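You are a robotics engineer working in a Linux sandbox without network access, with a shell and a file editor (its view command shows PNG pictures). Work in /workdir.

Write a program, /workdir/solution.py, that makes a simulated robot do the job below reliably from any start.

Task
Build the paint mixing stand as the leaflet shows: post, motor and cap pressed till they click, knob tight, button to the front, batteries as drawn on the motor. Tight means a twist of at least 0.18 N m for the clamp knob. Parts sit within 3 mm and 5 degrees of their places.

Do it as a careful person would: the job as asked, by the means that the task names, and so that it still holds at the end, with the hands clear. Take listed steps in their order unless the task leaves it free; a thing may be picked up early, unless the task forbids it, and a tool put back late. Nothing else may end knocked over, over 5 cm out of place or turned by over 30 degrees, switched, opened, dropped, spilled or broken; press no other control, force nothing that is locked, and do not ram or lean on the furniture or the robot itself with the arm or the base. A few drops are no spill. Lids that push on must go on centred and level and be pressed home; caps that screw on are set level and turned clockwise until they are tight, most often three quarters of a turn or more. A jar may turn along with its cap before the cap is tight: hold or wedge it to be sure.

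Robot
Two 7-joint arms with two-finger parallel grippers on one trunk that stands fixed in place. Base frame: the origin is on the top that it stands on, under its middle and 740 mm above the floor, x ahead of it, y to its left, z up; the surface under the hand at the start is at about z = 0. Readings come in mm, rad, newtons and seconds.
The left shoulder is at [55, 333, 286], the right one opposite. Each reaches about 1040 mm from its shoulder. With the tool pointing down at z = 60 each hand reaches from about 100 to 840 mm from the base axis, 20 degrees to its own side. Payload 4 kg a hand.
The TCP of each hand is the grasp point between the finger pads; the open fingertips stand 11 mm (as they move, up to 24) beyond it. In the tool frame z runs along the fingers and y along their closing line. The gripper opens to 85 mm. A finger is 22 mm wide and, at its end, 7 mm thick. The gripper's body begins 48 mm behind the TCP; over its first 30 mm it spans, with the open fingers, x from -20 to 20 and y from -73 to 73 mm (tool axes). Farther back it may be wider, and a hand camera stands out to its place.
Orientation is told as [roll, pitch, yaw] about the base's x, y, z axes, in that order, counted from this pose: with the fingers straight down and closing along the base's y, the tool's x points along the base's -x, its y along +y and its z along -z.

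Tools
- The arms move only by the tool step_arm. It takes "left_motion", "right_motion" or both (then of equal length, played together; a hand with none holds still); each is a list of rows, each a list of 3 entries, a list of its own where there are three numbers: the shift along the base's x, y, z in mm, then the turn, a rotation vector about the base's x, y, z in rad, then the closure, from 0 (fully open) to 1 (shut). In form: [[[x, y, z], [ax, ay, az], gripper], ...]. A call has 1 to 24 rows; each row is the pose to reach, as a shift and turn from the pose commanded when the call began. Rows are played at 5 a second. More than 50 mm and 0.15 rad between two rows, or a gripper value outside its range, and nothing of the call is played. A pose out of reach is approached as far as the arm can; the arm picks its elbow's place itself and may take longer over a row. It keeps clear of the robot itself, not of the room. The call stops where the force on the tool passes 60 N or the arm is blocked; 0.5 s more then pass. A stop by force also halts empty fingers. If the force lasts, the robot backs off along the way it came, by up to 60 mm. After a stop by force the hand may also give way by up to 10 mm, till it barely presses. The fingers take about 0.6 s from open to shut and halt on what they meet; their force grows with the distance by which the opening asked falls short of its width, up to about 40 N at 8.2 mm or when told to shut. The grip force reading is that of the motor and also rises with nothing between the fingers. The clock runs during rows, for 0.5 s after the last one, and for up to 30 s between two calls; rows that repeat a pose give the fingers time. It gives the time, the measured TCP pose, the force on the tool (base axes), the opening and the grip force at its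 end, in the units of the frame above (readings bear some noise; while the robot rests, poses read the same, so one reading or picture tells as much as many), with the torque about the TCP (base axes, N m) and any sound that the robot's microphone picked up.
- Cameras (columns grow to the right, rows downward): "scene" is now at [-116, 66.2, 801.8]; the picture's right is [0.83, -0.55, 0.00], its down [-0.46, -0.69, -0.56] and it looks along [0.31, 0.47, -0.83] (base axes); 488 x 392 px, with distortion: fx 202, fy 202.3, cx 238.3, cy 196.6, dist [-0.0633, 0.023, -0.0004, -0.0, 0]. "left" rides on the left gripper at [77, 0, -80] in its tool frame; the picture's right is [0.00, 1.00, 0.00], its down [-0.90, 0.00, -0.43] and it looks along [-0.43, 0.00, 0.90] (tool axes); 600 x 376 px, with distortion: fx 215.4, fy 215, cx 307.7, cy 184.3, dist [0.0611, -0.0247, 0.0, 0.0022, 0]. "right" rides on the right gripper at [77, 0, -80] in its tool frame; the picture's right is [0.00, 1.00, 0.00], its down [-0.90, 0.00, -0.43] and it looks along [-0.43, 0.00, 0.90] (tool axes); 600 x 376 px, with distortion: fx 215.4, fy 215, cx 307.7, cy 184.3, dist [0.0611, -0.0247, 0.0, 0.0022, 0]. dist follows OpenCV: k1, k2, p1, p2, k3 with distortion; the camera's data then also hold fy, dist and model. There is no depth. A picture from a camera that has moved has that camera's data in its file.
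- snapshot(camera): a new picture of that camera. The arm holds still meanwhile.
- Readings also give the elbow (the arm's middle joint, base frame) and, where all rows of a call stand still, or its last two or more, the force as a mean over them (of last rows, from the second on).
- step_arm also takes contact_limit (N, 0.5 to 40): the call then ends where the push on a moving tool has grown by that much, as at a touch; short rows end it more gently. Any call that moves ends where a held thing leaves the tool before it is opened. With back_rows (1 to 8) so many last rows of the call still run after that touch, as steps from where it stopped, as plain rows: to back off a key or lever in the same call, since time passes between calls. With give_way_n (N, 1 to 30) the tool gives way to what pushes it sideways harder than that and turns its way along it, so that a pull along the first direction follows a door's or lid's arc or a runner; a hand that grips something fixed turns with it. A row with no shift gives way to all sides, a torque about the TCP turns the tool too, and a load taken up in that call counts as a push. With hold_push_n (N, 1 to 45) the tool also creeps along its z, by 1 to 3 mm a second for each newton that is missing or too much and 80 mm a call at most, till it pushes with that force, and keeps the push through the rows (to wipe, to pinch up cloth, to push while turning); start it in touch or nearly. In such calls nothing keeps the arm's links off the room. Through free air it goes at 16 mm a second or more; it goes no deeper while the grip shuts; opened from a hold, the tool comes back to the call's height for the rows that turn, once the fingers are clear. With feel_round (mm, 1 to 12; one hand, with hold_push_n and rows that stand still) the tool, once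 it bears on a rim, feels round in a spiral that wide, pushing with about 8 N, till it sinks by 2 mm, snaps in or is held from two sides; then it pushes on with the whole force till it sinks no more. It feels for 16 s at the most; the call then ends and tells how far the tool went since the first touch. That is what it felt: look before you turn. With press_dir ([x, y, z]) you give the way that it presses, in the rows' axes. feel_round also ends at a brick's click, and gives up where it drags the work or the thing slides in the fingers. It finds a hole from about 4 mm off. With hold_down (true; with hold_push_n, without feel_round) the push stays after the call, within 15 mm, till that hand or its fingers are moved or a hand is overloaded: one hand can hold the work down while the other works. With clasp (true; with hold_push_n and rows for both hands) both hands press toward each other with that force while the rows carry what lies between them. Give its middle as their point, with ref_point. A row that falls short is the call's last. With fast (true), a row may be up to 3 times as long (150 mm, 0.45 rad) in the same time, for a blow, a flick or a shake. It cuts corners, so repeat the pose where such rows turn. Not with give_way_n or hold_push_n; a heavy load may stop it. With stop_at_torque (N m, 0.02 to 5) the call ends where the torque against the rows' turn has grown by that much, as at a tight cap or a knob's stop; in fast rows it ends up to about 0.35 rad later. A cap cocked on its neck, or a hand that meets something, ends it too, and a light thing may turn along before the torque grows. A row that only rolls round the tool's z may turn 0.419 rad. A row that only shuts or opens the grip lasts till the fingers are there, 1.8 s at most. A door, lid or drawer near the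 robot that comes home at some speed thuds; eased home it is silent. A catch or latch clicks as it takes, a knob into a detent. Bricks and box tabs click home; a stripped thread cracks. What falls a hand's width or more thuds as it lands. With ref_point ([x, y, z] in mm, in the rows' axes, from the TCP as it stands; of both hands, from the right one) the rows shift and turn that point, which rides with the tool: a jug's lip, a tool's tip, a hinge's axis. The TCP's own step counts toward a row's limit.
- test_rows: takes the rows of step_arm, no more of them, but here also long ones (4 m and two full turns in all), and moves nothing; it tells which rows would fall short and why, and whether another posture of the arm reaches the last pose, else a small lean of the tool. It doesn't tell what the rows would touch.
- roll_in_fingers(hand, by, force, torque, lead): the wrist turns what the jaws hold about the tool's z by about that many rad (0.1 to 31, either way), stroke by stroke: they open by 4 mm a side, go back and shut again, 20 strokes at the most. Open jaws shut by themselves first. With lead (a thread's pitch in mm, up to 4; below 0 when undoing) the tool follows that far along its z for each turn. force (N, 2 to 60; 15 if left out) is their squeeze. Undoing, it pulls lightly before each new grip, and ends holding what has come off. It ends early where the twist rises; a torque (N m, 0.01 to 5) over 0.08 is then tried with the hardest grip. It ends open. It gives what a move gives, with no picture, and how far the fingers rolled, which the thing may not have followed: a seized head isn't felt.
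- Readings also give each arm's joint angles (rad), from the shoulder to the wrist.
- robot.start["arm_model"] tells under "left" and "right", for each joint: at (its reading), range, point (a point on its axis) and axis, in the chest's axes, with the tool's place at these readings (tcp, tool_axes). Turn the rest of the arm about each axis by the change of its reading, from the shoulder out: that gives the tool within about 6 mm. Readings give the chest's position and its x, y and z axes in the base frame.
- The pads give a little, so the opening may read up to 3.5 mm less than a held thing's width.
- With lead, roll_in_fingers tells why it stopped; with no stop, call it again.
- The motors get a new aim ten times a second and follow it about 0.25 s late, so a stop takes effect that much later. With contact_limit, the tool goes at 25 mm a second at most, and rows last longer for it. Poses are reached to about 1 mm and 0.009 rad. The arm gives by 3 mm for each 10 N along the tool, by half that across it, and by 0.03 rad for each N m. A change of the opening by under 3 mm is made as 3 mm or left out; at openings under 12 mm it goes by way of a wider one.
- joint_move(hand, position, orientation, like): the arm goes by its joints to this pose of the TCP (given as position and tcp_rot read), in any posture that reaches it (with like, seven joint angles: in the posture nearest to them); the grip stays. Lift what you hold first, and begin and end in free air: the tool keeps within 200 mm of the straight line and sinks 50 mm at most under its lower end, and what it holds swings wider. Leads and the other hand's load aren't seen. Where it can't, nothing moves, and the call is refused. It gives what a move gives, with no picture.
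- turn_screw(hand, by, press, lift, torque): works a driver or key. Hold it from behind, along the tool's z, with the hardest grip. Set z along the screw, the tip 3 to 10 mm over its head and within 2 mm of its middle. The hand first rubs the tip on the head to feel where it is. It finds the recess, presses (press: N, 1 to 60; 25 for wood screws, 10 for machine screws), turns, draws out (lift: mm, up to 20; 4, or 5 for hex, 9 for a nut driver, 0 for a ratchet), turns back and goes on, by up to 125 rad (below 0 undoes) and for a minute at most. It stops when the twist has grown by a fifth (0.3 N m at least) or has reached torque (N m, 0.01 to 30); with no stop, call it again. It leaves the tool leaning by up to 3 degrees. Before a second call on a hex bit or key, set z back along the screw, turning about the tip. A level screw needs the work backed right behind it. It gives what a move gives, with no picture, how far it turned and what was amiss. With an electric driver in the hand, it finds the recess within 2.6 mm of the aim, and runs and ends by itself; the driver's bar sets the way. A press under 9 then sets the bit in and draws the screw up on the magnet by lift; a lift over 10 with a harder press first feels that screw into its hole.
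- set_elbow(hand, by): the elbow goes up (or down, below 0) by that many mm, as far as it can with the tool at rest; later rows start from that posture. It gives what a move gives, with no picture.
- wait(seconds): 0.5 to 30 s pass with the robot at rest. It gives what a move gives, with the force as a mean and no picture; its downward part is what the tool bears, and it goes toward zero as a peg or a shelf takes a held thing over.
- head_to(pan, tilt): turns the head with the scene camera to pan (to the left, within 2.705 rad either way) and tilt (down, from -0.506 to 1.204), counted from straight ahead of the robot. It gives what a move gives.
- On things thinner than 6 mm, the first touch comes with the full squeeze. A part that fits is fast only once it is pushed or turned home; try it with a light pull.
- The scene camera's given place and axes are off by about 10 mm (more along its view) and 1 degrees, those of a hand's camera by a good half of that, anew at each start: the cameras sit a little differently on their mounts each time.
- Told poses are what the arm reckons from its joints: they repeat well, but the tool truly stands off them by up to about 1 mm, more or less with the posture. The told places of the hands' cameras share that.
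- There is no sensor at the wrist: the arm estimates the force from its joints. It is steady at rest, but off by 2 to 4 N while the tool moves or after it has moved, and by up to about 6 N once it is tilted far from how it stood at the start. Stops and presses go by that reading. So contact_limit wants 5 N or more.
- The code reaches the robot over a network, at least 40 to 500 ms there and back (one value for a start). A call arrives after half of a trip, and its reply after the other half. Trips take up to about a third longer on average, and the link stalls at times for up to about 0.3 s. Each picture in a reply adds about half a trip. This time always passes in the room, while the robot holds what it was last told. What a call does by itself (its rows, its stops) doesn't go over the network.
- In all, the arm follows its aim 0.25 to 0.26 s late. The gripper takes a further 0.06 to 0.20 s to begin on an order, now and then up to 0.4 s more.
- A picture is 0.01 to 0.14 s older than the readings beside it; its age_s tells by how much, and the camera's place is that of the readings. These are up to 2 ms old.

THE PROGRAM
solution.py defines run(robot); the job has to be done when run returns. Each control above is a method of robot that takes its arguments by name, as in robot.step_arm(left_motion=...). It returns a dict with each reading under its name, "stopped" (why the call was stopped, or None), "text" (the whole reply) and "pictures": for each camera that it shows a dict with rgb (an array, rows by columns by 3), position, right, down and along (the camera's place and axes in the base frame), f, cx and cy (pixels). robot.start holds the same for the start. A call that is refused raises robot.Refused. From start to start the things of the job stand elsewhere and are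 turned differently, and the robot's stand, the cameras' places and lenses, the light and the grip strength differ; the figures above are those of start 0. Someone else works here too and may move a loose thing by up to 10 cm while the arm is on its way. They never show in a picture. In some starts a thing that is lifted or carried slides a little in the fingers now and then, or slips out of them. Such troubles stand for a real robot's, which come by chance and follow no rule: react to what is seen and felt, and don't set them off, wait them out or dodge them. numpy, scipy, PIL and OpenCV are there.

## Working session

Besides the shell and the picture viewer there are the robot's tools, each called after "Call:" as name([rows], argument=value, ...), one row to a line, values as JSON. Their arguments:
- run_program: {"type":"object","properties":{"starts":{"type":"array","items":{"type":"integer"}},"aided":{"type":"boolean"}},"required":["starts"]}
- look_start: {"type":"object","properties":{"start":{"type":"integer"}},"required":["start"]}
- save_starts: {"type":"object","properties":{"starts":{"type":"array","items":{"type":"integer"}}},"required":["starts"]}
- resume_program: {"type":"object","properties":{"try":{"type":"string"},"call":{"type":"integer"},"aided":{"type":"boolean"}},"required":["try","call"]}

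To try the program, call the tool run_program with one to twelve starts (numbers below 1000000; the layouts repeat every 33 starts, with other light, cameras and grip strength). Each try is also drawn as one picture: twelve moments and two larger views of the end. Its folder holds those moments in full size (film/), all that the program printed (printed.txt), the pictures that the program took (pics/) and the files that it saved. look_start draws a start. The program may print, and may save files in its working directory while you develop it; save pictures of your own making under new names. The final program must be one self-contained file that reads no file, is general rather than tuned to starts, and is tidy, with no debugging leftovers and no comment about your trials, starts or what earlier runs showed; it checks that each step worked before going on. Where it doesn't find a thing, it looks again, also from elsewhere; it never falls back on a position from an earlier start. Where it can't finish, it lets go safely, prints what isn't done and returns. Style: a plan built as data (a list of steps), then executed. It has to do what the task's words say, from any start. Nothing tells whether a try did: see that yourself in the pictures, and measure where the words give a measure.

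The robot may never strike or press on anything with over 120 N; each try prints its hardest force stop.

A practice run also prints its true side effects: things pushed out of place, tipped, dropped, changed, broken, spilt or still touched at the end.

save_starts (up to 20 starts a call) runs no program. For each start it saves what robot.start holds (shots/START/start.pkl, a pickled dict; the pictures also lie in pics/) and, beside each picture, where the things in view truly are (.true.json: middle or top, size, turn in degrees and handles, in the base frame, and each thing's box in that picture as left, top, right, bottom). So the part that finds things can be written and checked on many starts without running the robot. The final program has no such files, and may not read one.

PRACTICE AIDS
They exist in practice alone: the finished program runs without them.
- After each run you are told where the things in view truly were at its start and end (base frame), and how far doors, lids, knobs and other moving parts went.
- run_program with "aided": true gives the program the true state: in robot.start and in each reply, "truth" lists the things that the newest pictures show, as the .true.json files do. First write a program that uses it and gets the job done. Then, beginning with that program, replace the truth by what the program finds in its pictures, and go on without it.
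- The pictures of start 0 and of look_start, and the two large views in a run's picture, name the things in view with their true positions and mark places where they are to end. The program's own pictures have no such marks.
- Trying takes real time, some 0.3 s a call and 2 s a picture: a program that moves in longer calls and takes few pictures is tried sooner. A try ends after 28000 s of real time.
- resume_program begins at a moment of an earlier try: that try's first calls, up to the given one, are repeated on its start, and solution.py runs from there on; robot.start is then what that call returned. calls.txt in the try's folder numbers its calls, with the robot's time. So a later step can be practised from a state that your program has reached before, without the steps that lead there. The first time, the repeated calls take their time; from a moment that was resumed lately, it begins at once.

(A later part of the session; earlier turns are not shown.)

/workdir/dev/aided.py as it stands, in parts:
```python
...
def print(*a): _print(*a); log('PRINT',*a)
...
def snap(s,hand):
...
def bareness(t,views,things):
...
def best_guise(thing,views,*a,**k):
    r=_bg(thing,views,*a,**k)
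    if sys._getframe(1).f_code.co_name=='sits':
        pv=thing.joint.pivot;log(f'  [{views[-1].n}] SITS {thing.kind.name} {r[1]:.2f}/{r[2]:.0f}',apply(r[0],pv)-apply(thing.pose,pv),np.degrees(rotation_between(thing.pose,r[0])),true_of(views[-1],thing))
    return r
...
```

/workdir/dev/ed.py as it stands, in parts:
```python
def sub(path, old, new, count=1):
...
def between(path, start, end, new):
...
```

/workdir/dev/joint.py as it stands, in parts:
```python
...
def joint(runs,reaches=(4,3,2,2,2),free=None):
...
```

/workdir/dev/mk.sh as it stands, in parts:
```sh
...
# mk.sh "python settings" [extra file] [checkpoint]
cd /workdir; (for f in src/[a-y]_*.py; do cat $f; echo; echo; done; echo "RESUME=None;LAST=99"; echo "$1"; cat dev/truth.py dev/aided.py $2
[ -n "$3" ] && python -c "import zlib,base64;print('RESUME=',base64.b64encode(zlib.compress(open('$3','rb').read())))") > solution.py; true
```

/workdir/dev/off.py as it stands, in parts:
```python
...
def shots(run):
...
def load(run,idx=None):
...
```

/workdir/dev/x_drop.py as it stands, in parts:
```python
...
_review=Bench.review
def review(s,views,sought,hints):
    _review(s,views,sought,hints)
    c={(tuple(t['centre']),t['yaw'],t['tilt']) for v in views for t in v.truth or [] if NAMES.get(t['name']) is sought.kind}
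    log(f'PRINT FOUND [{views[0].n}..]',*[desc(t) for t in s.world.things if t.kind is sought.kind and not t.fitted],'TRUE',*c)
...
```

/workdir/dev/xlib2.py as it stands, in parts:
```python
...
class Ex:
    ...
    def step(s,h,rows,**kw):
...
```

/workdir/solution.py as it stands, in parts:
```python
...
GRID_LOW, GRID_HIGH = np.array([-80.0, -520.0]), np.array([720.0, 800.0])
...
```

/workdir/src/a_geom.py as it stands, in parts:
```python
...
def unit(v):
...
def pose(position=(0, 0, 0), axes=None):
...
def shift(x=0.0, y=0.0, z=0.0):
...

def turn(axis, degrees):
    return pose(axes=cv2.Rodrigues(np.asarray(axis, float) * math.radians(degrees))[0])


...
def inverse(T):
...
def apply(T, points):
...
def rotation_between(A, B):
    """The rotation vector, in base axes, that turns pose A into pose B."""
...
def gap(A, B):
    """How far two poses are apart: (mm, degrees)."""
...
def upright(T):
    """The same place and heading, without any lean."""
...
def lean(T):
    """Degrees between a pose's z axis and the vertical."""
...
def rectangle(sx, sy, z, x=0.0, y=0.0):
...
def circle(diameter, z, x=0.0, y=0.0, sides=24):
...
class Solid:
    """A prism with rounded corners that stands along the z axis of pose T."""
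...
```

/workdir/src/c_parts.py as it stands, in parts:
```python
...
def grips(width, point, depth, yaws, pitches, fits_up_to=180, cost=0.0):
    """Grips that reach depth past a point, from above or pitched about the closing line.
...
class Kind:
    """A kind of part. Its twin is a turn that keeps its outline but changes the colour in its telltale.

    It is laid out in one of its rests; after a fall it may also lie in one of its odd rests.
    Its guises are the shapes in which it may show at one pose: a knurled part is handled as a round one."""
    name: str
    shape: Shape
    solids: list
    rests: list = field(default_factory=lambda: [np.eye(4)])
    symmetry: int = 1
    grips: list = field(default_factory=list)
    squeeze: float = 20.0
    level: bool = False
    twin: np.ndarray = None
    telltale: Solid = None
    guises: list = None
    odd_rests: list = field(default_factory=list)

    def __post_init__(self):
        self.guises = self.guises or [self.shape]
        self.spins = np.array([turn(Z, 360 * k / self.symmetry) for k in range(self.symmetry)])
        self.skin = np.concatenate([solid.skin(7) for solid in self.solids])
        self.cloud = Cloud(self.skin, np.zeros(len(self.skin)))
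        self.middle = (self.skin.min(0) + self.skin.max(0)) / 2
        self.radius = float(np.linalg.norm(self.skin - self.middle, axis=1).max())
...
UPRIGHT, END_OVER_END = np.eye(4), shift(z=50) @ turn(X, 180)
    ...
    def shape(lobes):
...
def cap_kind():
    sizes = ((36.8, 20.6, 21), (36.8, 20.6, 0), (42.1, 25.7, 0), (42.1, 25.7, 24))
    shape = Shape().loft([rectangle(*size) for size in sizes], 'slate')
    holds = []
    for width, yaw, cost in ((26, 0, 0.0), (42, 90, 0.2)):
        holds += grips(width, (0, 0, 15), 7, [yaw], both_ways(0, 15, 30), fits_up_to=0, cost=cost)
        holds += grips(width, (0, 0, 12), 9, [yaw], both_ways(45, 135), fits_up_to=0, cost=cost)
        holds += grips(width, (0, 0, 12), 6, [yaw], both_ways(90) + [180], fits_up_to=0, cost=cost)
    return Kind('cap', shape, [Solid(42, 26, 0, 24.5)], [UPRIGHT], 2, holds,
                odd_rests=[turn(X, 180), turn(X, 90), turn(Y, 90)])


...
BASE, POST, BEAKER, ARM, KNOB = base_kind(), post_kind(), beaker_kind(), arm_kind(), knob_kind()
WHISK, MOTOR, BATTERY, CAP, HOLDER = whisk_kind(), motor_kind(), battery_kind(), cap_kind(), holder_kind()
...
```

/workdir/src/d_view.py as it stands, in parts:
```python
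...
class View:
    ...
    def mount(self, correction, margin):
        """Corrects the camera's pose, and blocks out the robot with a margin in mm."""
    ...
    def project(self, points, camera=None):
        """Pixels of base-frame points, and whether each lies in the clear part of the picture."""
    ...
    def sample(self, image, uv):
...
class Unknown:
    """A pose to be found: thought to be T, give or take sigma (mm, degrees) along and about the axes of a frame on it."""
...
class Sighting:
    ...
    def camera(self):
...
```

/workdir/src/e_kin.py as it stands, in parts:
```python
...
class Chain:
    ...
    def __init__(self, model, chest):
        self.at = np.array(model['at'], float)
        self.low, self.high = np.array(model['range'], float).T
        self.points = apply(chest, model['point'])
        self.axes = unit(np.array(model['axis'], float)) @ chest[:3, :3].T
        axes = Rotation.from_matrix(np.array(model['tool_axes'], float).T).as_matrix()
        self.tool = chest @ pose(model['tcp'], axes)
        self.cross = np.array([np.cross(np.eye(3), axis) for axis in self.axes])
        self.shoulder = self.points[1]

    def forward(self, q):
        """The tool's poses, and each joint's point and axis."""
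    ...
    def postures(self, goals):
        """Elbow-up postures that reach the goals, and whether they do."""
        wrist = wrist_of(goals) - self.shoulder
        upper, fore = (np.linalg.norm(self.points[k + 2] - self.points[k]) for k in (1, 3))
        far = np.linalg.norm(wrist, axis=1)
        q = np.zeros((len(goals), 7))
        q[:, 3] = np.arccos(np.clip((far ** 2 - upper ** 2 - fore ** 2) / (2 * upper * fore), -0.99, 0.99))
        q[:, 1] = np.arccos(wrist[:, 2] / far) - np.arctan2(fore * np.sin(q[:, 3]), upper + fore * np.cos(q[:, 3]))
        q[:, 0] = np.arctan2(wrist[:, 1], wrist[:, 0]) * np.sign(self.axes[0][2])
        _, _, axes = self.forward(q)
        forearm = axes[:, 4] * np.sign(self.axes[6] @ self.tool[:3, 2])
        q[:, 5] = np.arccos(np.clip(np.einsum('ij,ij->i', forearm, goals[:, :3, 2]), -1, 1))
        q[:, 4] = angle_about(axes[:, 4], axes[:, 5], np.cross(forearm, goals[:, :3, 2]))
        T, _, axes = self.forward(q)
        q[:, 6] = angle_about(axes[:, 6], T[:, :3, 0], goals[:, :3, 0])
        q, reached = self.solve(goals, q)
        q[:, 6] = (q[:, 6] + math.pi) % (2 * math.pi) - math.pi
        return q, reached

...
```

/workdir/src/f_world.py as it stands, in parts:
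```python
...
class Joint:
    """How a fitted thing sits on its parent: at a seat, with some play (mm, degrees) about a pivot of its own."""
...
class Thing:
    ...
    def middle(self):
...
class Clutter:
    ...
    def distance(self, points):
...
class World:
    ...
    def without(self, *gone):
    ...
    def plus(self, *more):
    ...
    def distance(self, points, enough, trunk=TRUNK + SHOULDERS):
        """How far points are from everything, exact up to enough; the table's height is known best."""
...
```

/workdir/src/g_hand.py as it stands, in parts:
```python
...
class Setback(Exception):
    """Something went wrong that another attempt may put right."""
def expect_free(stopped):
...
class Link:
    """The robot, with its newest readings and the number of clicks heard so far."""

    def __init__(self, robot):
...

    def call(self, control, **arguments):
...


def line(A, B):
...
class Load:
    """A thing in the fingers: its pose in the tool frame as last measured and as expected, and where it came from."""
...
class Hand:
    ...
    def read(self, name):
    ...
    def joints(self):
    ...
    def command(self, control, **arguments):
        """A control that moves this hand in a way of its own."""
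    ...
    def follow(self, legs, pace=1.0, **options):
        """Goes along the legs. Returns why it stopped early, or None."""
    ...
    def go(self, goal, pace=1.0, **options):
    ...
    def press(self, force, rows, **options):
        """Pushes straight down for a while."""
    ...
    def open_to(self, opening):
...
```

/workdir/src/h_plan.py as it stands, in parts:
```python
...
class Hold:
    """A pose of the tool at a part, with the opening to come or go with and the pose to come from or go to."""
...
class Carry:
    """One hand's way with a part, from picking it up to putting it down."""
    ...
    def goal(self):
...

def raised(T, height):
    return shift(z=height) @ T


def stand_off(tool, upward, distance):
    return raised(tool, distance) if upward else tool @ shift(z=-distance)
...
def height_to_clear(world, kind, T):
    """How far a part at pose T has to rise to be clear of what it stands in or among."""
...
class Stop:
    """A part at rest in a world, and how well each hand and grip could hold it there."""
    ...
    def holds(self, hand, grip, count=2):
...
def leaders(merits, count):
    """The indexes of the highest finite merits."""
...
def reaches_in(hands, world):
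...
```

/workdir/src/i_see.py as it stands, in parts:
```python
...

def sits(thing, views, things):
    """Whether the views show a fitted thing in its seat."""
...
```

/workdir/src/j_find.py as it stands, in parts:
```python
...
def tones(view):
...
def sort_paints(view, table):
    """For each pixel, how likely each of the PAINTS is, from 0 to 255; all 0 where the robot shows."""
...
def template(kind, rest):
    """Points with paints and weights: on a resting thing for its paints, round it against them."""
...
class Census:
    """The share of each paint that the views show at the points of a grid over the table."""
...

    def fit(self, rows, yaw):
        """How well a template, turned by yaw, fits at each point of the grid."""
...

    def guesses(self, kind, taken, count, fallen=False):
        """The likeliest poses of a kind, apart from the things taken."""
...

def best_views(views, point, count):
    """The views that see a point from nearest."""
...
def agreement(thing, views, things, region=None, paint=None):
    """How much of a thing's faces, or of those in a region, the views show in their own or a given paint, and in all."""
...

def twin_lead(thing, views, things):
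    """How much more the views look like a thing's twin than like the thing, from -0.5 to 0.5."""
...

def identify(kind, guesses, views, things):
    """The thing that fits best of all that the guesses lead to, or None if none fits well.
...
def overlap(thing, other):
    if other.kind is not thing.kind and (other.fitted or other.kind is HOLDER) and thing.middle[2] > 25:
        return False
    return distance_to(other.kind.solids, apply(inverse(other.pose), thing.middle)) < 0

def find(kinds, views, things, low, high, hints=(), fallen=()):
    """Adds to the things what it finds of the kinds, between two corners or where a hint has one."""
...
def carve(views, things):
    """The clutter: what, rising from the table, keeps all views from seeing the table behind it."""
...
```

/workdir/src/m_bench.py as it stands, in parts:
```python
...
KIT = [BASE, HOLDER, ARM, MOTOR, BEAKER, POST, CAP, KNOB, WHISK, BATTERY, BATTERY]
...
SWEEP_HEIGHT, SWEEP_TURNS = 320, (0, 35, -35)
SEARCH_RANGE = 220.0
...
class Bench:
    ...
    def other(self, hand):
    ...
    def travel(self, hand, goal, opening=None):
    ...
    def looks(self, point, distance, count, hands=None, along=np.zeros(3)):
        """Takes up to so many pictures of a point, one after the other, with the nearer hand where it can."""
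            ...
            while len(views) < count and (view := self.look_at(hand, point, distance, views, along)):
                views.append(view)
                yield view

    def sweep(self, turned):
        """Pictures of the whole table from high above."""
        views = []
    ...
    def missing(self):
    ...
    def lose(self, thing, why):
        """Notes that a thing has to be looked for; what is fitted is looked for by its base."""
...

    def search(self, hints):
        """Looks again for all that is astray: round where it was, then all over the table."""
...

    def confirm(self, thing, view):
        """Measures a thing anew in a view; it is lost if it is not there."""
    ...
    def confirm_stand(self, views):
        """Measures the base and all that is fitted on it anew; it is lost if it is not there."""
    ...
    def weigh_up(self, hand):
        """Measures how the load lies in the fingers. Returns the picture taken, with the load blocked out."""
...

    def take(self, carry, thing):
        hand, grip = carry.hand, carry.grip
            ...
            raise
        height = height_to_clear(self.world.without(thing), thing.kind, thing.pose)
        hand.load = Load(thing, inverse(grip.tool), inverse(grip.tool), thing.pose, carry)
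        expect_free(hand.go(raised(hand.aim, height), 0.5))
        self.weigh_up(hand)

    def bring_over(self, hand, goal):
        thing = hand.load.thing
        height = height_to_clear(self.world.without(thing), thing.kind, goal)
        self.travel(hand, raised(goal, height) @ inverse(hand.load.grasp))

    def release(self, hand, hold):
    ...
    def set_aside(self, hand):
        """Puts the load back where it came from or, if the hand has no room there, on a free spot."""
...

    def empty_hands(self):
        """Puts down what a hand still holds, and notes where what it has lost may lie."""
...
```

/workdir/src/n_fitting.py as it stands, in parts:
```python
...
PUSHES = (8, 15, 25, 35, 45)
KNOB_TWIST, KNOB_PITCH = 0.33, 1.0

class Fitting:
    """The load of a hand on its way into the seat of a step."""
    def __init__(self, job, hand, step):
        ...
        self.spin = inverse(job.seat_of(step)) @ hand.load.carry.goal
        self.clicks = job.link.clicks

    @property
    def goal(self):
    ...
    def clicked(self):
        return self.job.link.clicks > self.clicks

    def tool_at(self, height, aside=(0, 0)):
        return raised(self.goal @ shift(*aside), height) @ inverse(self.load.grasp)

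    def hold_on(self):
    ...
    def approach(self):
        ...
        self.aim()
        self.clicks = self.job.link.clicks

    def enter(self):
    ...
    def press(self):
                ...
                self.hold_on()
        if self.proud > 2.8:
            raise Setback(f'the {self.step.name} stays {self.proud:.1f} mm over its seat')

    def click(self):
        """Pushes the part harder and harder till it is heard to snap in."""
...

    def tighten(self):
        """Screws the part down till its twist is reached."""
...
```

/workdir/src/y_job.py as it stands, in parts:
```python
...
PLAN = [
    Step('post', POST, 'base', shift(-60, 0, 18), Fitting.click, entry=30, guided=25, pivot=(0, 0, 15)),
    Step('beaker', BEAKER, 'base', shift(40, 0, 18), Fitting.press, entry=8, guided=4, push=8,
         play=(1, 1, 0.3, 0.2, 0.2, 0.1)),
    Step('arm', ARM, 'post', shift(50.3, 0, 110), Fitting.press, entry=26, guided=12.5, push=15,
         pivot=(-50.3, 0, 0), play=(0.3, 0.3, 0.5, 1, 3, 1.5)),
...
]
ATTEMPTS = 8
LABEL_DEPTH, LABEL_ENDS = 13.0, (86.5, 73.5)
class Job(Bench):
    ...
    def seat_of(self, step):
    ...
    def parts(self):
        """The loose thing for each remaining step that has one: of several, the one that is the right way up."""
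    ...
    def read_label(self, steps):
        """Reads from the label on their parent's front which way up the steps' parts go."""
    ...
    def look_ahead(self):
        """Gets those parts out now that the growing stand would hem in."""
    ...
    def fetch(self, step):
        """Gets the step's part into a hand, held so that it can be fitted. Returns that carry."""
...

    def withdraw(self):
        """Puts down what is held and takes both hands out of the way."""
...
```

```bash
cd /workdir && cp -r src /tmp/src_bak4 && cat dev/r11.py dev/off.py dev/r8.py; grep -n "roll_" runs/020_start12/log.txt | head -5 | cut -c1-420; echo; grep -n -B3 -A1 "roll_" runs/020_start2/log.txt | cut -c1-330 | tail -22; python - <<'E'
import pickle
st=pickle.load(open('/workdir/runs/020_start12/ck_knob.pkl','rb'))
print(st['model']['left']['range'], st['model']['left']['axis'][6], st['model']['right']['axis'][6], st['model']['left']['tool_axes'])
E
```

```text
exec(open('dev/off.py').read())
C=[('019_start1',23,(231,-58),57,0),('019_start1',41,(143,-43),15,2),('019_start1',93,(282,-74),156,2),('019_start13',23,(208.5,-67),113,1),('019_start13',86,(238,-77),144,1),('019_start22',80,(79,-92),133,2),('019_start28',23,(167,-64),85,0),('019_start28',41,(191,-31),86,0),('019_start28',88,(204,12),None,3)]
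faces={'open':(-Z,X,Y),'top':(Z,X,Y),'s+':(Y,X,Z),'s-':(-Y,X,Z),'e+':(X,Y,Z),'e-':(-X,Y,Z)};half=np.array([21,12.8,12]);g=np.array([(a,b) for a in np.linspace(-.6,.6,5) for b in np.linspace(-.55,.55,5)])
for run,n,xy,yaw,r in C:
    V=load(run,range(n,n+6));t=Thing(CAP,shift(*xy)@turn(Z,yaw or 0)@CAP.rests[r])
    if yaw is None:
        F=[x for x in V[0].things if x.kind is not CAP];find([CAP],V,F,np.array(xy)-60,np.array(xy)+60,[],{CAP});t=F[-1]
    t.pose=measure(t,V,[],on_table(3,5),(5,3,2,2))[0];out=[]
    for name,(nrm,a,b) in faces.items():
        P=apply(t.pose,12*Z+(nrm+g[:,:1]*a+g[:,1:]*b)*half);N=t.pose[:3,:3]@nrm;vals=[]
        for v in V:
            c=N@unit(v.camera[:3,3]-P.mean(0));uv,seen=v.project(P)
            if c>0.3 and seen.all():
                ring=t.middle*[1,1,0]+circle(90,0,sides=40);u2,s2=v.project(ring);tn=tones(v)[...,0]
                vals.append(np.median(v.sample(tn,uv))-np.median(v.sample(tn,u2[s2])))
        if vals: out.append(f"{name}{'^' if N[2]>.9 else ''} {np.mean(vals):.2f}({len(vals)})")
    print(run[4:],n,*out)
import os;os.environ['OMP_NUM_THREADS']=os.environ['OPENBLAS_NUM_THREADS']='1'
import sys,pickle,glob,json,time
sys.path[:0]=['dev']
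from mont import mont
for f in sorted(glob.glob('/workdir/src/[a-y]_*.py')):
    exec(compile(open(f).read(),f,'exec'))
exec(open('dev/truth.py').read())
np.set_printoptions(suppress=True,linewidth=200,precision=2)
KINDS={k.name:k for k in [*NAMES.values(),LEAFLET]}
_st=pickle.load(open('shots/1/start.pkl','rb'))
CH={h:Chain(_st['arm_model'][h],pose(_st['chest position'])) for h in('left','right')}
RGB=True
def shots(run):
    d=sorted(glob.glob(f'runs/{run}'))[0]
    if os.path.exists(d+'/shots.pkl'): return pickle.load(open(d+'/shots.pkl','rb'))
    f=open(d+'/shots.bin','rb');out=[]
    while True:
        try: out.append(pickle.load(f))
        except EOFError: return out
def load(run,idx=None):
    V=[]
    for i,d in enumerate(shots(run)):
        if idx is not None and i not in idx: continue
        if d['rgb'].ndim<3: d['rgb']=cv2.imdecode(d['rgb'],1)
        h=d['hand'];sp=np.concatenate([CH[k].spheres(np.array(d['joints'][k]),k!=h) for k in CH])
        v=View(d,h,d['tools'][h],d['widths'][h],sp);v.tag=f"{i}:{d['tag']}";v.n=i;v.truth=d.get('truth');v.d=d;v.rgb=d['rgb'].astype(np.float32) if RGB else None;V.append(v)
        v.things=[Thing(KINDS[k],T,f) for k,T,f in d['things']]
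        if 'tables' in d:
            v.mount(d['mounts'][h],1.5)
            if h in d['tables']: sort_paints(v,d['tables'][h])
    return V
def truth_things(V):
    ts=list({(t['name'],tuple(t['centre'])):t for v in V for t in v.truth}.values())
    return [Thing(NAMES[t['name']],true_pose(t)) for t in ts if t['name'] in NAMES]
def draw(view,items,k=4,pad=15,box=None,gain=1.4,lines=True,size=None,screens=None,mask=False):
    pts=[];
    for shape,T in items:
        m=mark_edges(view,view.camera,shape,T,2,screens,spacing=2.5)
        if m is not None:
            uv=view.project(apply(T,m.points))[0];pts.append((uv,match(m,uv,0.8)[1]))
    if not pts and box is None: return np.zeros((10,10,3),np.uint8)
    if box is None:
        a=np.concatenate([p[0] for p in pts]);box=[*np.maximum(a.min(0)-pad,0).astype(int),*(a.max(0)+pad).astype(int)]
    im=view.rgb[:,:,::-1].copy()
    if mask: im[view.blocked,2]+=50
    im=im[box[1]:box[3],box[0]:box[2]]
    if size: k=min(size/im.shape[0],size/im.shape[1])
    im=np.clip(255*(im/255.)**(1/gain),0,255).astype(np.uint8)
    im=cv2.resize(im,None,fx=k,fy=k,interpolation=cv2.INTER_CUBIC)
    if lines:
      for uv,t in pts:
        for p,q in zip((uv-box[:2]+0.5)*k-0.5,t): cv2.circle(im,(int(p[0]*16),int(p[1]*16)),14 if k>1.5 else 6,(0,255,255) if q>0.4 else (0,0,255),-1,cv2.LINE_AA,4)
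    im=np.ascontiguousarray(im[::-1,::-1]);cv2.putText(im,getattr(view,'tag',''),(2,12),0,0.4,(255,255,255),1)
    return im
def vec(T): return np.r_[T[:3,3],np.degrees(Rotation.from_matrix(T[:3,:3]).as_rotvec())]
def fitdims(build,dims,free,T,views,sigma,reaches=(5,3,2,2),vs=0.25,per_view=None,screens=None):
    dims=dict(dims);nf=len(free);nv=len(views)
    x=np.zeros(nf+6+3*nv);sc=np.r_[[5]*nf,sigma[:3],np.radians(sigma[3:]),[vs]*(3*nv)];d0=dict(dims)
    def dd(x): return {**d0,**{k:d0[k]+x[i] for i,k in enumerate(free)}}
    def TT(x,j): return shift(*x[nf+6+3*j:nf+9+3*j])@(per_view[j] if per_view else np.eye(4))@T@nudge(x[nf:nf+6])
    for reach in reaches:
        sh=build(**dd(x));M=[mark_edges(v,v.camera,sh,TT(x,j),reach,screens) for j,v in enumerate(views)]
        dE=[(build(**dd(x+np.eye(len(x))[i]*1e-3)).ends-sh.ends)/1e-3 for i in range(nf)];xl=x.copy()
        for spread in np.geomspace(0.7*reach,0.3*reach,5):
            H=np.diag(1/sc**2);g=-x/sc**2;sup=cnt=0
            for j,(v,m) in enumerate(zip(views,M)):
                if m is None: continue
                def f(x):
                    E=sh.ends[m.edge]+sum((x[i]-xl[i])*dE[i][m.edge] for i in range(nf))
                    return v.pixels(apply(inverse(v.camera)@TT(x,j),E[:,0]+m.along[:,None]*(E[:,1]-E[:,0])))
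                uv=f(x);off,tr=match(m,uv,spread);J=np.zeros((len(uv),len(x)))
                for i in list(range(nf+6))+[nf+6+3*j+k for k in range(3)]:
                    d=np.zeros(len(x));d[i]=1e-4;J[:,i]=np.einsum('ij,ij->i',f(x+d)-uv,m.normal)/1e-4
                w=m.weight*tr/0.25;H+=J.T@(J*w[:,None]);g+=J.T@(w*off);sup+=m.weight@match(m,uv,0.8)[1];cnt+=m.weight.sum()
            x=x+np.linalg.solve(H,g)
    s=np.sqrt(np.diag(np.linalg.inv(H)))
    print(' '.join(f'{k}={dd(x)[k]:.2f}({s[i]:.2f})' for i,k in enumerate(free)),'support %.2f'%(sup/cnt))
    P=T@nudge(x[nf:nf+6]);print('  pose',P[:3,3],'yaw %.2f lean %.2f'%(heading(P),lean(P)))
    return dd(x),P,[TT(x,j) for j in range(nv)]
import re,glob,sys,numpy as np,collections
np.set_printoptions(suppress=True,precision=1,linewidth=200)
nums=lambda s:np.array([float(x) for x in re.findall(r'-?\d+\.?\d*',s)])
D=collections.defaultdict(list)
for d in sorted(sum([glob.glob(f'runs/{r}_start*') for r in sys.argv[1].split(',')],[])):
    for l in open(d+'/log.txt'):
        if 'HELD' in l and 'TRUE' in l:
            k=l.split()[2];s=nums(l.split('slid')[1].split('TRUE')[0]);t=nums(l.split('TRUE')[1]);m=nums(l.split(k)[1].split('slid')[0])
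            D[k].append(np.r_[s,m[4]-t[4],m[2]-t[2],m[5]])
for k,v in D.items():
    v=np.array(v);print(k.ljust(8),len(v),'median',np.median(v,0)[:8],'q90abs',np.quantile(np.abs(v),.9,0)[:8],'sup q5 %.2f'%np.quantile(v[:,8],.05))
280:#246 t621 roll_ r  {'by': 8, 'force': 20, 'torque': 0.33, 'lead': 1.0} [259.7 248.4 177.2] [ 1.  -0.8 44.8] F [-1.6  1.5  1.8] w 45.6 0.0 fingers rolled: 6.824 strokes: 7
282:#248 t625 roll_ r  {'by': 8, 'force': 20, 'torque': 0.33, 'lead': 1.0} [240.7 230.7 177.4] [ 0.   0.  44.6] F [0.8 0.7 0.9] w 0.0 36.6 fingers rolled: 0.0 strokes: 0 stopped: the grip shut on nothing
284:#250 t628 roll_ r  {'by': 8, 'force': 20, 'torque': 0.33, 'lead': 1.0} [241.5 230.3 178.3] [ 0.   0.  44.6] F [-0.5  0.1  0.5] w 0.0 36.7 fingers rolled: 0.0 strokes: 0 stopped: the jaws are shut, and hold nothing
286:#252 t663 roll_ r  {'by': 8, 'force': 20, 'torque': 0.33, 'lead': 1.0} [241.8 230.6 176.6] [  -0.3    0.1 -135.6] F [0.9 0.7 2. ] w 0.0 38.9 fingers rolled: 0.0 strokes: 0 stopped: the grip shut on nothing
288:#254 t667 roll_ r  {'by': 8, 'force': 20, 'torque': 0.33, 'lead': 1.0} [244.6 234.2 176.6] [   0.     0.1 -136. ] F [ 0.2 -0.1  2.6] w 0.0 38.6 fingers rolled: 0.0 strokes: 0 stopped: the jaws are shut, and hold nothing

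166-  enter knob proud 6.1 off [-0.2 -0.7]
167-#158 t401 step_ r 8 {'hold_push_n': 5} [296.3 184.1 178.7] [ -0.2  -1.2 135.1] F [-0.8 -0.7  4.4] w 29.4 36.7
168-  hold_on knob proud 6.1 off [ 0.  -0.5]
169:#159 t446 roll_ r  {'by': 8, 'force': 20, 'torque': 0.33, 'lead': 1.0} [295.5 184.6 177.2] [  -1.3    0.2 -143.6] F [-0.5  0.5 -0.1] w 45.0 0.2 fingers rolled: 7.994 strokes: 4
170-#160 t447 step_ r 3  [295.8 184.4 176.7] [  -0.1   -0.2 -143.7] F [-0.1  1.8  0.1] w 45.0 0.0
171:#161 t482 roll_ r  {'by': 8, 'force': 20, 'torque': 0.33, 'lead': 1.0} [295.3 184.2 175.8] [ -0.3  -0.3 118.4] F [-0.4  1.3  0.9] w 45.0 0.0 fingers rolled: 7.994 strokes: 4
172-#162 t484 step_ r 2  [295.2 184.2 175.7] [ -0.2   0.2 118.4] F [0.  0.4 0.3] w 44.3 0.0
173:#163 t527 roll_ r  {'by': 8, 'force': 20, 'torque': 0.33, 'lead': 1.0} [295.6 185.1 175.2] [   0.7   -0.1 -159.9] F [0.7 1.3 1.3] w 44.3 0.1 fingers rolled: 7.994 strokes: 4
174-#164 t529 step_ r 3  [295.8 184.  175.1] [   0.2    0.  -160. ] F [-0.8  0.9  0.3] w 44.3 0.0
175:#165 t564 roll_ r  {'by': 8, 'force': 20, 'torque': 0.33, 'lead': 1.0} [295.4 185.1 174.4] [  0.7   0.  101.5] F [-0.3  0.8 -0.2] w 44.3 0.1 fingers rolled: 7.994 strokes: 4
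176-#166 t565 step_ r 3  [296.1 184.5 174.2] [ -0.3   0.4 101.6] F [-0.2  0.8  2. ] w 44.3 0.0
177:#167 t604 roll_ r  {'by': 8, 'force': 20, 'torque': 0.33, 'lead': 1.0} [295.7 185.1 172.9] [   0.6    0.5 -172.8] F [0.8 0.9 0.5] w 44.3 0.1 fingers rolled: 5.411 strokes: 4 stopped: the twist at the wrist rose to the torque asked for
178-#168 t606 step_ r 5  [295.2 185.4 248.7] [   0.6    0.5 -172.8] F [-0.2  0.2  0.4] w 44.3 0.0
[[-3.05433, 3.05433], [-2.19911, 2.19911], [-3.05433, 3.05433], [0.03491, 2.53073], [-3.05433, 3.05433], [-2.04204, 2.04204], [-3.05433, 3.05433]] [0.0008, -0.0001, -1.0] [0.0001, 0.0027, 1.0] [[-1.0, 0.0002, -0.0008], [0.0002, 1.0, -0.0001], [0.0008, -0.0001, -1.0]]
```

```bash
cd /workdir && python - <<'E'
exec(open('dev/ed.py').read())
# hollow parts: which end is open
sub('c','''    It is laid out in one of its rests; after a fall''','''    The twin of a hollow part has its dark mouth at the other end.
    It is laid out in one of its rests; after a fall''')
sub('c','''    telltale: Solid = None
''','''    telltale: Solid = None
    mouth: np.ndarray = None
''')
sub('c','''    return Kind('cap', shape, [Solid(42, 26, 0, 24.5)], [UPRIGHT], 2, holds,
                odd_rests=[turn(X, 180), turn(X, 90), turn(Y, 90)])''','''    return Kind('cap', shape, [Solid(42, 26, 0, 24.5)], [UPRIGHT], 2, holds,
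                twin=shift(z=24) @ turn(X, 180), mouth=np.concatenate([rectangle(24 * k, 14 * k, 0) for k in (0.3, 0.6, 1)]),
                odd_rests=[turn(X, 180), turn(X, 90), turn(Y, 90)])''')
between('j','def twin_lead','def identify','''def gloom(thing, views):
    """How much darker the views show a hollow thing's mouth than any face of it would be there; 0 if they do not."""
    points, outward = apply(thing.pose, thing.kind.mouth), -thing.pose[:3, 2]
    table, shades = circle(90, 0, *thing.middle[:2], sides=40), []
    for view in views:
        (inside, seen), (around, clear) = view.project(points), view.project(table)
        if seen.all() and clear.any() and outward @ unit(view.camera[:3, 3] - points[0]) > 0.3:
            light = tones(view)[..., 0]
            shades.append(np.median(view.sample(light, around[clear])) - np.median(view.sample(light, inside)))
    return np.mean(shades) - 1.2 + 0.6 * outward[2] if shades else 0.0


def twin_lead(thing, views, things):
    """How much more the views look like a thing's twin than like the thing."""
    if thing.kind.twin is None:
        return 0.0
    pair = [Thing(thing.kind, T) for T in (thing.pose, thing.pose @ thing.kind.twin)]
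    if thing.kind.mouth is not None:
        return gloom(pair[1], views) - gloom(pair[0], views)
    others = [other for other in things if other is not thing]
    (own, here), (twin, there) = (agreement(each, views, others, thing.kind.telltale) for each in pair)
    return ((twin - 0.45 * there) - (own - 0.45 * here)) / (here + there + 2)


''')
E
cat dev/r9.py; cat > dev/r12.py <<'E'
exec(open('dev/off.py').read())
# twin lead of upright caps in survey views of many runs
for d in sorted(glob.glob('runs/020_start*')+glob.glob('runs/018_start*')+glob.glob('runs/017_start*')):
    run=d.split('/')[1]
    S=shots(run);idx=[i for i,s in enumerate(S) if 'sweep' in s['tag']][:14]
    last=next(s for s in S if 'take' in s['tag'])
    V=load(run,idx)
    for v in V: v.mount(last['mounts'][v.side],1.5);sort_paints(v,last['tables'][v.side])
    caps=[Thing(CAP,T) for k,T,f in last['things'] if k=='cap']
    for t in caps: print(run,'lean %.0f lead %.2f'%(lean(t.pose),twin_lead(t,best_views(V,t.middle,7),[])),end=' | ')
E
python dev/r12.py
```

```text
exec(open('dev/off.py').read())
import re
only=sys.argv[1].split(',')
for run in ['019_start1','019_start13','019_start22','019_start28']:
    for l in open(f'runs/{run}/log.txt'):
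        m=re.match(r'PRINT FOUND \[(\d+)\.\.\] (\w+)',l)
        if not m or m[2] not in only: continue
        n=int(m[1]);kind=KINDS[m[2]];V=load(run,range(n,n+6));out=[]
        things=[t for t in V[0].things if t.kind is not kind or kind is BATTERY]
        tr=[t for v in V for t in v.truth if NAMES.get(t['name']) is kind and abs(t['centre'][2]-31)>1]
        if not tr: continue
        tr=tr[-1];c=np.array(tr['centre'][:2]);hints=[]
        for views in (V[:4],V[4:],V):
            T=list(things);t0=time.process_time();find([kind],views,T,c-SEARCH_RANGE,c+SEARCH_RANGE,hints,{kind})
            if len(T)>len(things):
                t=T[-1];hints=[t];out.append(f'{t.middle.round()} y{heading(t.pose):.0f} l{lean(t.pose):.0f}')
            else: out.append('none')
        print(run[9:],n,m[2],' | '.join(out),'TRUE',tr['centre'],tr['yaw'],tr['tilt'],'d',[int(np.linalg.norm(v.camera[:3,3]-tr['centre'])) for v in V[4:]],'%.0fs'%(time.process_time()-t0),flush=True)
017_start1 lean 0 lead -0.50 | 017_start22 lean 0 lead -0.52 | 017_start4 lean 0 lead -0.54 | 018_start12 lean 0 lead -0.50 | 018_start19 lean 0 lead -0.47 | 018_start22 lean 0 lead -0.52 | 018_start28 lean 0 lead -0.50 | 018_start4 lean 0 lead -0.55 | 018_start9 lean 0 lead -0.48 | 020_start12 lean 0 lead -0.50 | 020_start15 lean 0 lead -0.54 | 020_start2 lean 0 lead -0.50 | 020_start3 lean 0 lead -0.46 | 020_start4 lean 0 lead -0.54 | 020_start9 lean 0 lead -0.47 | 
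```

```bash
cd /workdir && python dev/r9.py cap,knob
```

```text
1 23 cap [231. -58.  12.] y57 l0 | [231. -58.  12.] y57 l0 | [231. -58.  12.] y57 l0 TRUE [231.0, -59.0, 12.0] 58.0 0 d [184, 185] 1s
1 32 knob [303. 350.  10.] y7 l0 | [303. 351.  10.] y-4 l0 | [303. 351.  10.] y-15 l0 TRUE [303.0, 350.0, 10.0] -89.0 0 d [184, 185] 2s
1 41 cap [142. -43.  13.] y-165 l90 | [143. -43.  13.] y-165 l90 | [142. -43.  13.] y-165 l90 TRUE [143.0, -44.0, 13.0] 15.0 90 d [185, 185] 1s
1 50 knob [197. 259.  15.] y-143 l90 | [198. 259.  15.] y-144 l90 | [198. 259.  15.] y-144 l90 TRUE [198.0, 258.0, 15.0] 35.0 90 d [185, 184] 2s
1 93 cap [282. -74.  13.] y156 l90 | [282. -74.  13.] y156 l90 | [282. -74.  13.] y156 l90 TRUE [282.0, -75.0, 13.0] 156.0 90 d [185, 185] 1s
1 102 knob [259. 253.  10.] y-6 l0 | [258. 253.   8.] y12 l180 | [258. 253.   8.] y12 l180 TRUE [259.0, 254.0, 10.0] 169.0 180 d [196, 197] 2s
13 23 cap [209. -67.  12.] y113 l180 | [208. -67.  12.] y113 l180 | [208. -67.  12.] y113 l180 TRUE [209.0, -66.0, 12.0] 113.0 180 d [191, 192] 1s
13 32 knob [208. 296.  10.] y-4 l0 | [209. 296.  10.] y-14 l0 | [208. 296.  10.] y-15 l0 TRUE [208.0, 296.0, 10.0] -64.0 0 d [186, 186] 1s
13 41 knob [208. 296.  10.] y-14 l0 | [208. 296.  10.] y-28 l0 | [208. 296.  10.] y-29 l0 TRUE [208.0, 296.0, 10.0] -65.0 0 d [187, 186] 1s
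13 86 cap [238. -80.  13.] y144 l90 | [238. -77.  12.] y145 l180 | [238. -78.  12.] y144 l180 TRUE [238.0, -77.0, 12.0] 144.0 180 d [192, 192] 1s
22 25 knob [340. 369.  10.] y12 l0 | [340. 370.  10.] y24 l0 | [340. 370.  10.] y14 l0 TRUE [341.0, 370.0, 10.0] -83.0 0 d [177, 178] 1s
22 35 knob [327. 316.  10.] y-7 l0 | [328. 316.  10.] y13 l0 | [327. 316.  10.] y25 l0 TRUE [328.0, 316.0, 10.0] -94.0 0 d [177, 178] 1s
22 80 cap [ 80. -92.  13.] y133 l90 | [ 79. -92.  13.] y133 l90 | [ 79. -92.  13.] y133 l90 TRUE [80.0, -93.0, 13.0] 133.0 90 d [178, 178] 1s
22 89 knob [251. 332.  10.] y-2 l0 | [251. 332.  10.] y-2 l0 | [251. 332.  10.] y-14 l0 TRUE [251.0, 332.0, 10.0] -122.0 0 d [189, 190] 1s
28 23 cap [167. -64.  12.] y86 l0 | [167. -64.  12.] y85 l0 | [167. -64.  12.] y85 l0 TRUE [166.0, -64.0, 12.0] -95.0 0 d [195, 195] 1s
28 32 knob [186. 248.  10.] y-5 l0 | [186. 248.  10.] y-6 l0 | [186. 248.  10.] y6 l0 TRUE [187.0, 248.0, 10.0] -77.0 0 d [184, 185] 1s
28 41 cap [191. -30.  12.] y86 l0 | [191. -31.  12.] y86 l0 | [191. -30.  12.] y86 l0 TRUE [191.0, -31.0, 12.0] -94.0 0 d [195, 195] 1s
28 50 knob [161. 111.   8.] y9 l180 | [161. 110.   8.] y-4 l180 | [161. 111.   8.] y-4 l180 TRUE [161.0, 111.0, 10.0] 58.0 180 d [185, 185] 2s
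28 88 cap [204.  12.  21.] y-89 l90 | [204.  12.  21.] y90 l90 | [204.  12.  21.] y90 l90 TRUE [204.0, 12.0, 21.0] -90.0 90 d [184, 185] 1s
28 97 knob [144. 109.  10.] y1 l0 | [144. 109.   8.] y13 l180 | [144. 109.   8.] y-9 l180 TRUE [144.0, 109.0, 10.0] 26.0 180 d [184, 184] 2s
```

```bash
cd /workdir && python - <<'E'
exec(open('dev/ed.py').read())
# --- kinematics: sense of the wrist's roll
sub('e','''        self.shoulder = self.points[1]
''','''        self.shoulder = self.points[1]
        self.roll_sense = np.sign(self.axes[6] @ self.tool[:3, 2])
''')
sub('e',"axes[:, 4] * np.sign(self.axes[6] @ self.tool[:3, 2])","axes[:, 4] * self.roll_sense")

# --- seeing
between('i','def sits(',None,'''def height_in_seat(step, seat, heights, views, things):
    """How far over its seat the views show a step's part, tried from the heights given; None if it is not in line."""
    thing, pivot = Thing(step.kind, seat), apply(inverse(upright(seat)) @ seat, step.pivot)
    starts = [Unknown(raised(seat, height), (1.5, 1.5, 2.5, 2, 2, 2), shift(*pivot)) for height in heights]
    T, support, _ = max((best_guise(thing, views, things, start, (8, 5, 3, 2)) for start in starts), key=lambda fit: fit[1])
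    off = apply(T, pivot) - apply(seat, pivot)
    return off[2] if support > 0.36 and math.hypot(*off[:2]) < 3 and gap(T, seat)[1] < 6.5 else None
''')
sub('i','''def height_in_seat(step, seat, heights, views, things):
    """How far over its seat the views show a step's part, tried from the heights given; None if it is not in line."""
    thing, pivot = Thing(step.kind, seat), apply(inverse(upright(seat)) @ seat, step.pivot)
    starts = [Unknown(raised(seat, height), (1.5, 1.5, 2.5, 2, 2, 2), shift(*pivot)) for height in heights]
    T, support, _ = max((best_guise(thing, views, things, start, (8, 5, 3, 2)) for start in starts), key=lambda fit: fit[1])
    off = apply(T, pivot) - apply(seat, pivot)
    return off[2] if support > 0.36 and math.hypot(*off[:2]) < 3 and gap(T, seat)[1] < 6.5 else None
''','''def height_over_seat(thing, views, things, heights=(0,)):
    """How far over its seat the views show a thing, tried from the heights given; infinite if it is not in line."""
    seat, pivot = thing.pose, thing.joint.pivot
    starts = [Unknown(raised(seat, height), (1.5, 1.5, 2.5, 2, 2, 2), shift(*pivot)) for height in heights]
    T, support, _ = max((best_guise(thing, views, things, start, (8, 5, 3, 2)) for start in starts), key=lambda fit: fit[1])
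    off = apply(T, pivot) - apply(seat, pivot)
    return off[2] if support > 0.36 and math.hypot(*off[:2]) < 3 and gap(T, seat)[1] < 6.5 else math.inf
''')
sub('h','''def raised(T, height):
    return shift(z=height) @ T


''','')
sub('a','''def turn(axis, degrees):''','''def raised(T, height):
    return shift(z=height) @ T


def turn(axis, degrees):''')

# --- finding: fallen parts may lie on the base or the holder
between('j','    def guesses(','def best_views','''    def floors(self, taken, fallen):
        """The heights at which a thing may rest, each with the points of the grid that are free for it."""
        found = []
        for under in [None] + [thing for thing in taken if fallen and thing.kind in (BASE, HOLDER)]:
            floor, free = 0.0, np.ones(self.grid.shape[:2], bool)
            if under:
                plate = under.kind.solids[0]
                floor = round(2 * plate.half[2])
                free = plate.distance(apply(inverse(under.pose), np.dstack([self.grid, np.full(free.shape, 5)]))) < 0
            for thing in taken:
                outline = apply(thing.pose, thing.kind.skin)
                outline = outline[(outline[:, 2] > floor + 1) & (outline[:, 2] < floor + 30), :2]
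                if len(outline):
                    free &= cKDTree(outline).query(self.grid, distance_upper_bound=10)[0] > 6
            found += [(floor, free)] if free.any() else []
        return found

    def guesses(self, kind, taken, count, fallen=False):
        """The likeliest poses of a kind, apart from the things taken."""
        found = []
        rests = list(enumerate(kind.rests if fallen else kind.rests[:len(kind.rests) - len(kind.odd_rests)]))
        for (floor, free), (rest, T) in itertools.product(self.floors(taken, fallen), rests):
            rows = template(kind, rest) + (0, 0, floor, 0, 0)
            span = 360 / kind.symmetry if abs(T[2, 2]) > 0.99 else 360
            yaws = np.arange(0, span, max(min(math.degrees(8 / np.hypot(*rows[:, :2].T).max()), 15), 3))
            best, turned = np.full(free.shape, -1.0), np.zeros(free.shape)
            for yaw in yaws:
                fit = self.fit(rows, yaw) + (0.15 if floor else 0)
                turned[fit > best], best = yaw, np.maximum(best, fit)
            peaks = free & (best == ndimage.maximum_filter(np.where(free, best, -1), 9)) & (best > 0.03)
            peaks = sorted(map(tuple, np.argwhere(peaks)), key=lambda cell: -best[cell])[:count]
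            found += [(best[cell], shift(*self.grid[cell], floor) @ turn(Z, turned[cell]), T) for cell in peaks]
        found = [item for item in found if item[0] > 0.4 * max(fit for fit, _, _ in found)]
        return [place @ turn(Z, flip) @ T for _, place, T in found
                for flip in ((0, 180) if kind.symmetry == 1 or abs(T[2, 2]) < 0.99 else (0,))]


''')
sub('j','''    if other.kind is not thing.kind and (other.fitted or other.kind is HOLDER) and thing.middle[2] > 25:
        return False
''','''    if other.kind is HOLDER and thing.middle[2] > 25:
        return False
''')

# --- bench
sub('m','''                views.append(view)
                yield view
''','''                views.append(view)
                yield view
        if not views:
            raise Setback('there is no place to look from')
''')
between('m','    def search(','    def confirm(','''    def look_round(self, thing):
        """Looks for a thing that is astray round where it was."""
        views = list(self.looks(np.r_[thing.middle[:2], min(thing.middle[2], 60)], 360, 4))
        self.astray = [other for other in self.astray if other is not thing]
        self.review(views, thing)

    def search(self):
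        """Looks for all that is astray or missing: round where it was, all over the table, and at last closely."""
        known = list(self.world.things)
        while self.astray:
            self.look_round(self.astray[0])
        for turned in SWEEP_TURNS:
            if self.missing():
                views = self.sweep(turned)
                find(self.missing(), views, self.world.things, GRID_LOW, GRID_HIGH, fallen=self.fallen)
                self.world.clutter = carve(views, self.world.things)
        for thing in [thing for thing in self.world.things if thing not in known and thing.kind in self.fallen]:
            self.review(list(self.looks(thing.middle, 190, 3)), thing, 70)
            if thing.kind in self.missing():
                self.world.things.append(thing)

    def review(self, views, sought, within=SEARCH_RANGE):
        """Finds the sought thing in fresh views, and with it any other that they show to have moved."""
        things, centre = self.world.things, sought.middle[:2]
        low, high = centre - within, centre + within
        gone = [thing for thing in things if not thing.fitted and thing.kind in KIT
                and (thing is sought or bareness(thing, views, things) > 0.3)]
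        things[:] = [thing for thing in things if thing not in gone]
        if sought is self.base:
            loose = [thing for thing in things if not thing.fitted]
            found = identify(BASE, [sought.pose] + Census(views, low, high).guesses(BASE, loose, 4), views, loose)
            move = found.pose @ inverse(sought.pose) if found else np.eye(4)
            for thing in things:
                thing.pose = move @ thing.pose if thing.fitted else thing.pose
        find(self.missing(), views, things, low, high, gone, self.fallen)

''')
between('m','    def take(','        try:','''    def grasp(self, carry, thing):
        hand, grip = carry.hand, carry.grip
        thing.pose = carry.pick.tool @ inverse(grip.tool)
        way_in = inverse(carry.pick.tool) @ carry.pick.stand_off
        self.travel(hand, carry.pick.stand_off, carry.pick.opening)
''')
sub('m','''        height = height_to_clear(self.world.without(thing), thing.kind, thing.pose)
        hand.load = Load(thing, inverse(grip.tool), inverse(grip.tool), thing.pose, carry)
        expect_free(hand.go(raised(hand.aim, height), 0.5))
        self.weigh_up(hand)
''','''        hand.load = Load(thing, inverse(grip.tool), inverse(grip.tool), thing.pose, carry)

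    def take(self, carry, thing):
        self.grasp(carry, thing)
        height = height_to_clear(self.world.without(thing), thing.kind, thing.pose)
        expect_free(carry.hand.go(raised(carry.hand.aim, height), 0.5))
        self.weigh_up(carry.hand)
''')

# --- fitting
between('n','PECKS =','PUSHES','''PECKS = [(0, 0), (0, 0)] + sorted(((0.6 * i, 0.55 * j) for i in range(-5, 6) for j in range(-2, 3)
                                   if 0 < math.hypot(i / 5, j / 2.4) <= 1), key=lambda aside: math.hypot(aside[0], 2 * aside[1]))
''')
sub('n','''        self.clicks = job.link.clicks

''','''
''')
sub('n',"return self.job.link.clicks > self.clicks","return self.job.link.clicks > 0")
sub('n',"        self.clicks = self.job.link.clicks\n","        self.job.link.clicks = 0\n")
sub('n','''        return raised(self.goal @ shift(*aside), height) @ inverse(self.load.grasp)
''','''        """The tool's pose with the part at a height, and aside: across and along the fingers' closing line."""
        tool = raised(self.goal, height) @ inverse(self.load.grasp)
        closing = unit(tool[:3, 1] * (1, 1, 0))
        return shift(*aside[0] * np.cross(closing, Z) + aside[1] * closing) @ tool
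''')
sub('n','''        if self.proud > 2.8:
            raise''','''        if self.proud > 2.8:
            self.job.weigh_up(self.hand)
        if self.proud > 2.8:
            raise''')
between('n','    def tighten(',None,'''    def wind_back(self):
        """Turns the open hand about the part's axis till the wrist has room for long clockwise strokes."""
        hand, middle = self.hand, raised(self.goal, max(self.proud, 0))
        now = math.degrees(rotation_between(self.tool_at(0), hand.tool)[2])
        back = math.degrees(max(WOUND_BACK + hand.chain.roll_sense * hand.joints[6], 0))
        arc = [middle @ turn(Z, now + angle) @ self.load.carry.grip.tool for angle in np.linspace(0, back, 40)]
        expect_free(hand.follow([line(hand.aim, arc[0]), np.array(arc)], 0.8))

    def tighten(self):
        """Screws the part down till its twist is reached."""
        hand = self.hand
        hand.press(5, 8)
        self.hold_on()
        hand.load = None
        hand.open_to(self.load.carry.place.opening)
        for _ in range(12):
            self.wind_back()
            stopped = hand.command('roll_in_fingers', by=8, force=20, torque=KNOB_TWIST, lead=KNOB_PITCH)['stopped'] or ''
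            hand.asked = hand.opening
            if 'nothing' in stopped or np.linalg.norm(hand.tool[:2, 3] - self.goal[:2, 3]) > 4:
                self.job.lose(self.job.base, f'the hand has come off the {self.step.name}')
            if 'torque asked' in stopped:
                return
        raise Setback(f'the {self.step.name} does not get tight')

    def back_out(self):
        """Lifts a part that could not be fitted clear of its seat, or leaves it if it is no longer held."""
        hand, job = self.hand, self.job
        if hand.load and hand.holding:
            hand.go(raised(hand.aim, max(self.step.entry + 25 - self.proud, 0)), 0.2)
        elif gap(hand.tool, self.tool_at(0))[0] < self.step.entry + 45:
            job.lose_hold(hand, self.load)
            job.release(hand, self.load.carry.place)
''')
sub('n','KNOB_TWIST, KNOB_PITCH = 0.33, 1.0','KNOB_TWIST, KNOB_PITCH, WOUND_BACK = 0.33, 1.0, 1.0')
between('m','    def empty_hands(',None,'''    def lose_hold(self, hand, load):
        """Notes where a load that has left the hand may lie."""
        hand.load, load.thing.pose = None, hand.tool @ load.grasp
        self.world.things.remove(load.thing)
        self.astray.append(load.thing)
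        self.fallen.add(load.thing.kind)
        hand.open_to(load.carry.pick.opening)

    def empty_hands(self):
        """Puts down what a hand still holds."""
        for hand in self.hands:
            if hand.load and hand.holding:
                self.set_aside(hand)
            elif hand.load:
                self.lose_hold(hand, hand.load)
''')

# --- job
sub('y',"entry=26, guided=12.5","entry=26, guided=9")
between('y','    def fit(','    def withdraw(','''    def seated(self, step, thing):
        """Puts a thing into a step's seat, as the program has it."""
        way_up = self.ways_up.get(step.name, UPRIGHT)
        thing.joint = Joint(self.built[step.parent], step.seat @ way_up, apply(inverse(way_up), step.pivot), step.play)
        thing.pose = self.seat_of(step)
        return thing

    def fit(self, step, carry, stages):
        """Takes the held part through the stages and its finish, and lets go of it."""
        thing, fitting = carry.hand.load.thing, Fitting(self, carry.hand, step)
        try:
            for stage in stages + [step.finish]:
                stage(fitting)
        except Setback:
            fitting.back_out()
            raise
        thing.fitted, self.built[step.name] = True, self.seated(step, thing)
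        self.release(carry.hand, carry.place)

    def inspect(self, step, hand):
        """Makes sure by eye that a part has stayed in its seat."""
        thing, views = self.built[step.name], []
        for view in itertools.chain([self.eyes.snap(hand)], self.looks(thing.middle, 220, 3)):
            views.append(view)
            if abs(height_over_seat(thing, views, self.world.things)) < 4:
                return
        del self.built[step.name]
        thing.fitted = False
        self.lose(thing, f'the {step.name} is not in its seat')

    def look_in_seat(self, step):
        """The step's part, if it has been lost at its seat and is seen to stand in it; or None."""
        thing, world = self.seated(step, Thing(step.kind, UPRIGHT)), self.world
        lost = [other for other in self.astray
                if other.kind is step.kind and math.dist(other.middle[:2], thing.middle[:2]) < 80]
        if not (lost and self.alarms[step.kind] < 3) and (self.astray or step.name in self.parts()):
            return None
        self.world = world.plus(Thing(step.kind, raised(thing.pose, step.guided)))
        try:
            views = list(self.looks(thing.middle, 220, 3))
        finally:
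            self.world = world
        self.confirm_stand(views)
        heights = np.arange(0, min(step.entry, 40) + 1, 4)
        height = height_over_seat(self.seated(step, thing), views, world.without(*lost).things, heights)
        if math.isinf(height):
            return None
        thing.pose = raised(thing.pose, max(height, 0))
        self.world, self.astray = world.without(*lost).plus(thing), [other for other in self.astray if other not in lost]
        return thing

    def resume(self, step, thing):
        """Takes hold of a part that stands in its seat's mouth and finishes it, without lifting it out."""
        kind, seat = step.kind, self.seat_of(step)
        height = thing.pose[2, 3] - seat[2, 3]
        stop = Stop(reaches_in(self.hands, self.world.without(thing)), kind, seat, [grip.fits for grip in kind.grips])
        for hand, k in leaders(stop.best, 1):
            place = next(stop.holds(hand, k))
            pick = Hold(raised(place.tool, height), place.opening, raised(place.stand_off, height))
            carry = Carry(self.hands[hand], kind.grips[k], pick, place, stop.best[hand, k])
            self.grasp(carry, thing)
            return self.fit(step, carry, [Fitting.enter] if height > step.guided + 2 else [])
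        self.lose(thing, f'there is no way to take hold of the {step.name}')

    def attempt(self, step):
        self.empty_hands()
        if step.name in self.built:
            return
        if self.base in self.astray:
            self.look_round(self.base)
        if step.drawn and step.name not in self.ways_up:
            self.read_label([other for other in PLAN if other.drawn])
        if thing := self.look_in_seat(step):
            return self.resume(step, thing)
        if self.astray or step.name not in self.parts():
            self.search()
        self.look_ahead()
        carry = self.fetch(step)
        self.fit(step, carry, [Fitting.approach, Fitting.enter])
        self.inspect(step, carry.hand)

    def perform(self, step):
        """Returns whether the step could be done."""
        self.link.clicks = 0
        for _ in range(ATTEMPTS):
            try:
                self.attempt(step)
                return True
            except (Setback, ValueError) as setback:
                print(f'{step.name}: {setback}')
        return False

''')
sub('y','ATTEMPTS = 8','ATTEMPTS = 10')
sub('g','the number of clicks heard so far','the number of clicks heard since it was last set to 0')

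# dev wrappers
sub('dev/aided.py',"sys._getframe(1).f_code.co_name=='sits'","sys._getframe(2).f_code.co_name=='height_over_seat'")
sub('dev/x_drop.py',"def review(s,views,sought,hints):\n    _review(s,views,sought,hints)","def review(s,views,sought,*a):\n    _review(s,views,sought,*a)")
E
grep -n "hints" src/*.py
```

```text
src/j_find.py:253:def find(kinds, views, things, low, high, hints=(), fallen=()):
src/j_find.py:257:        guesses = [hint.pose for hint in hints if hint.kind is kind]
```

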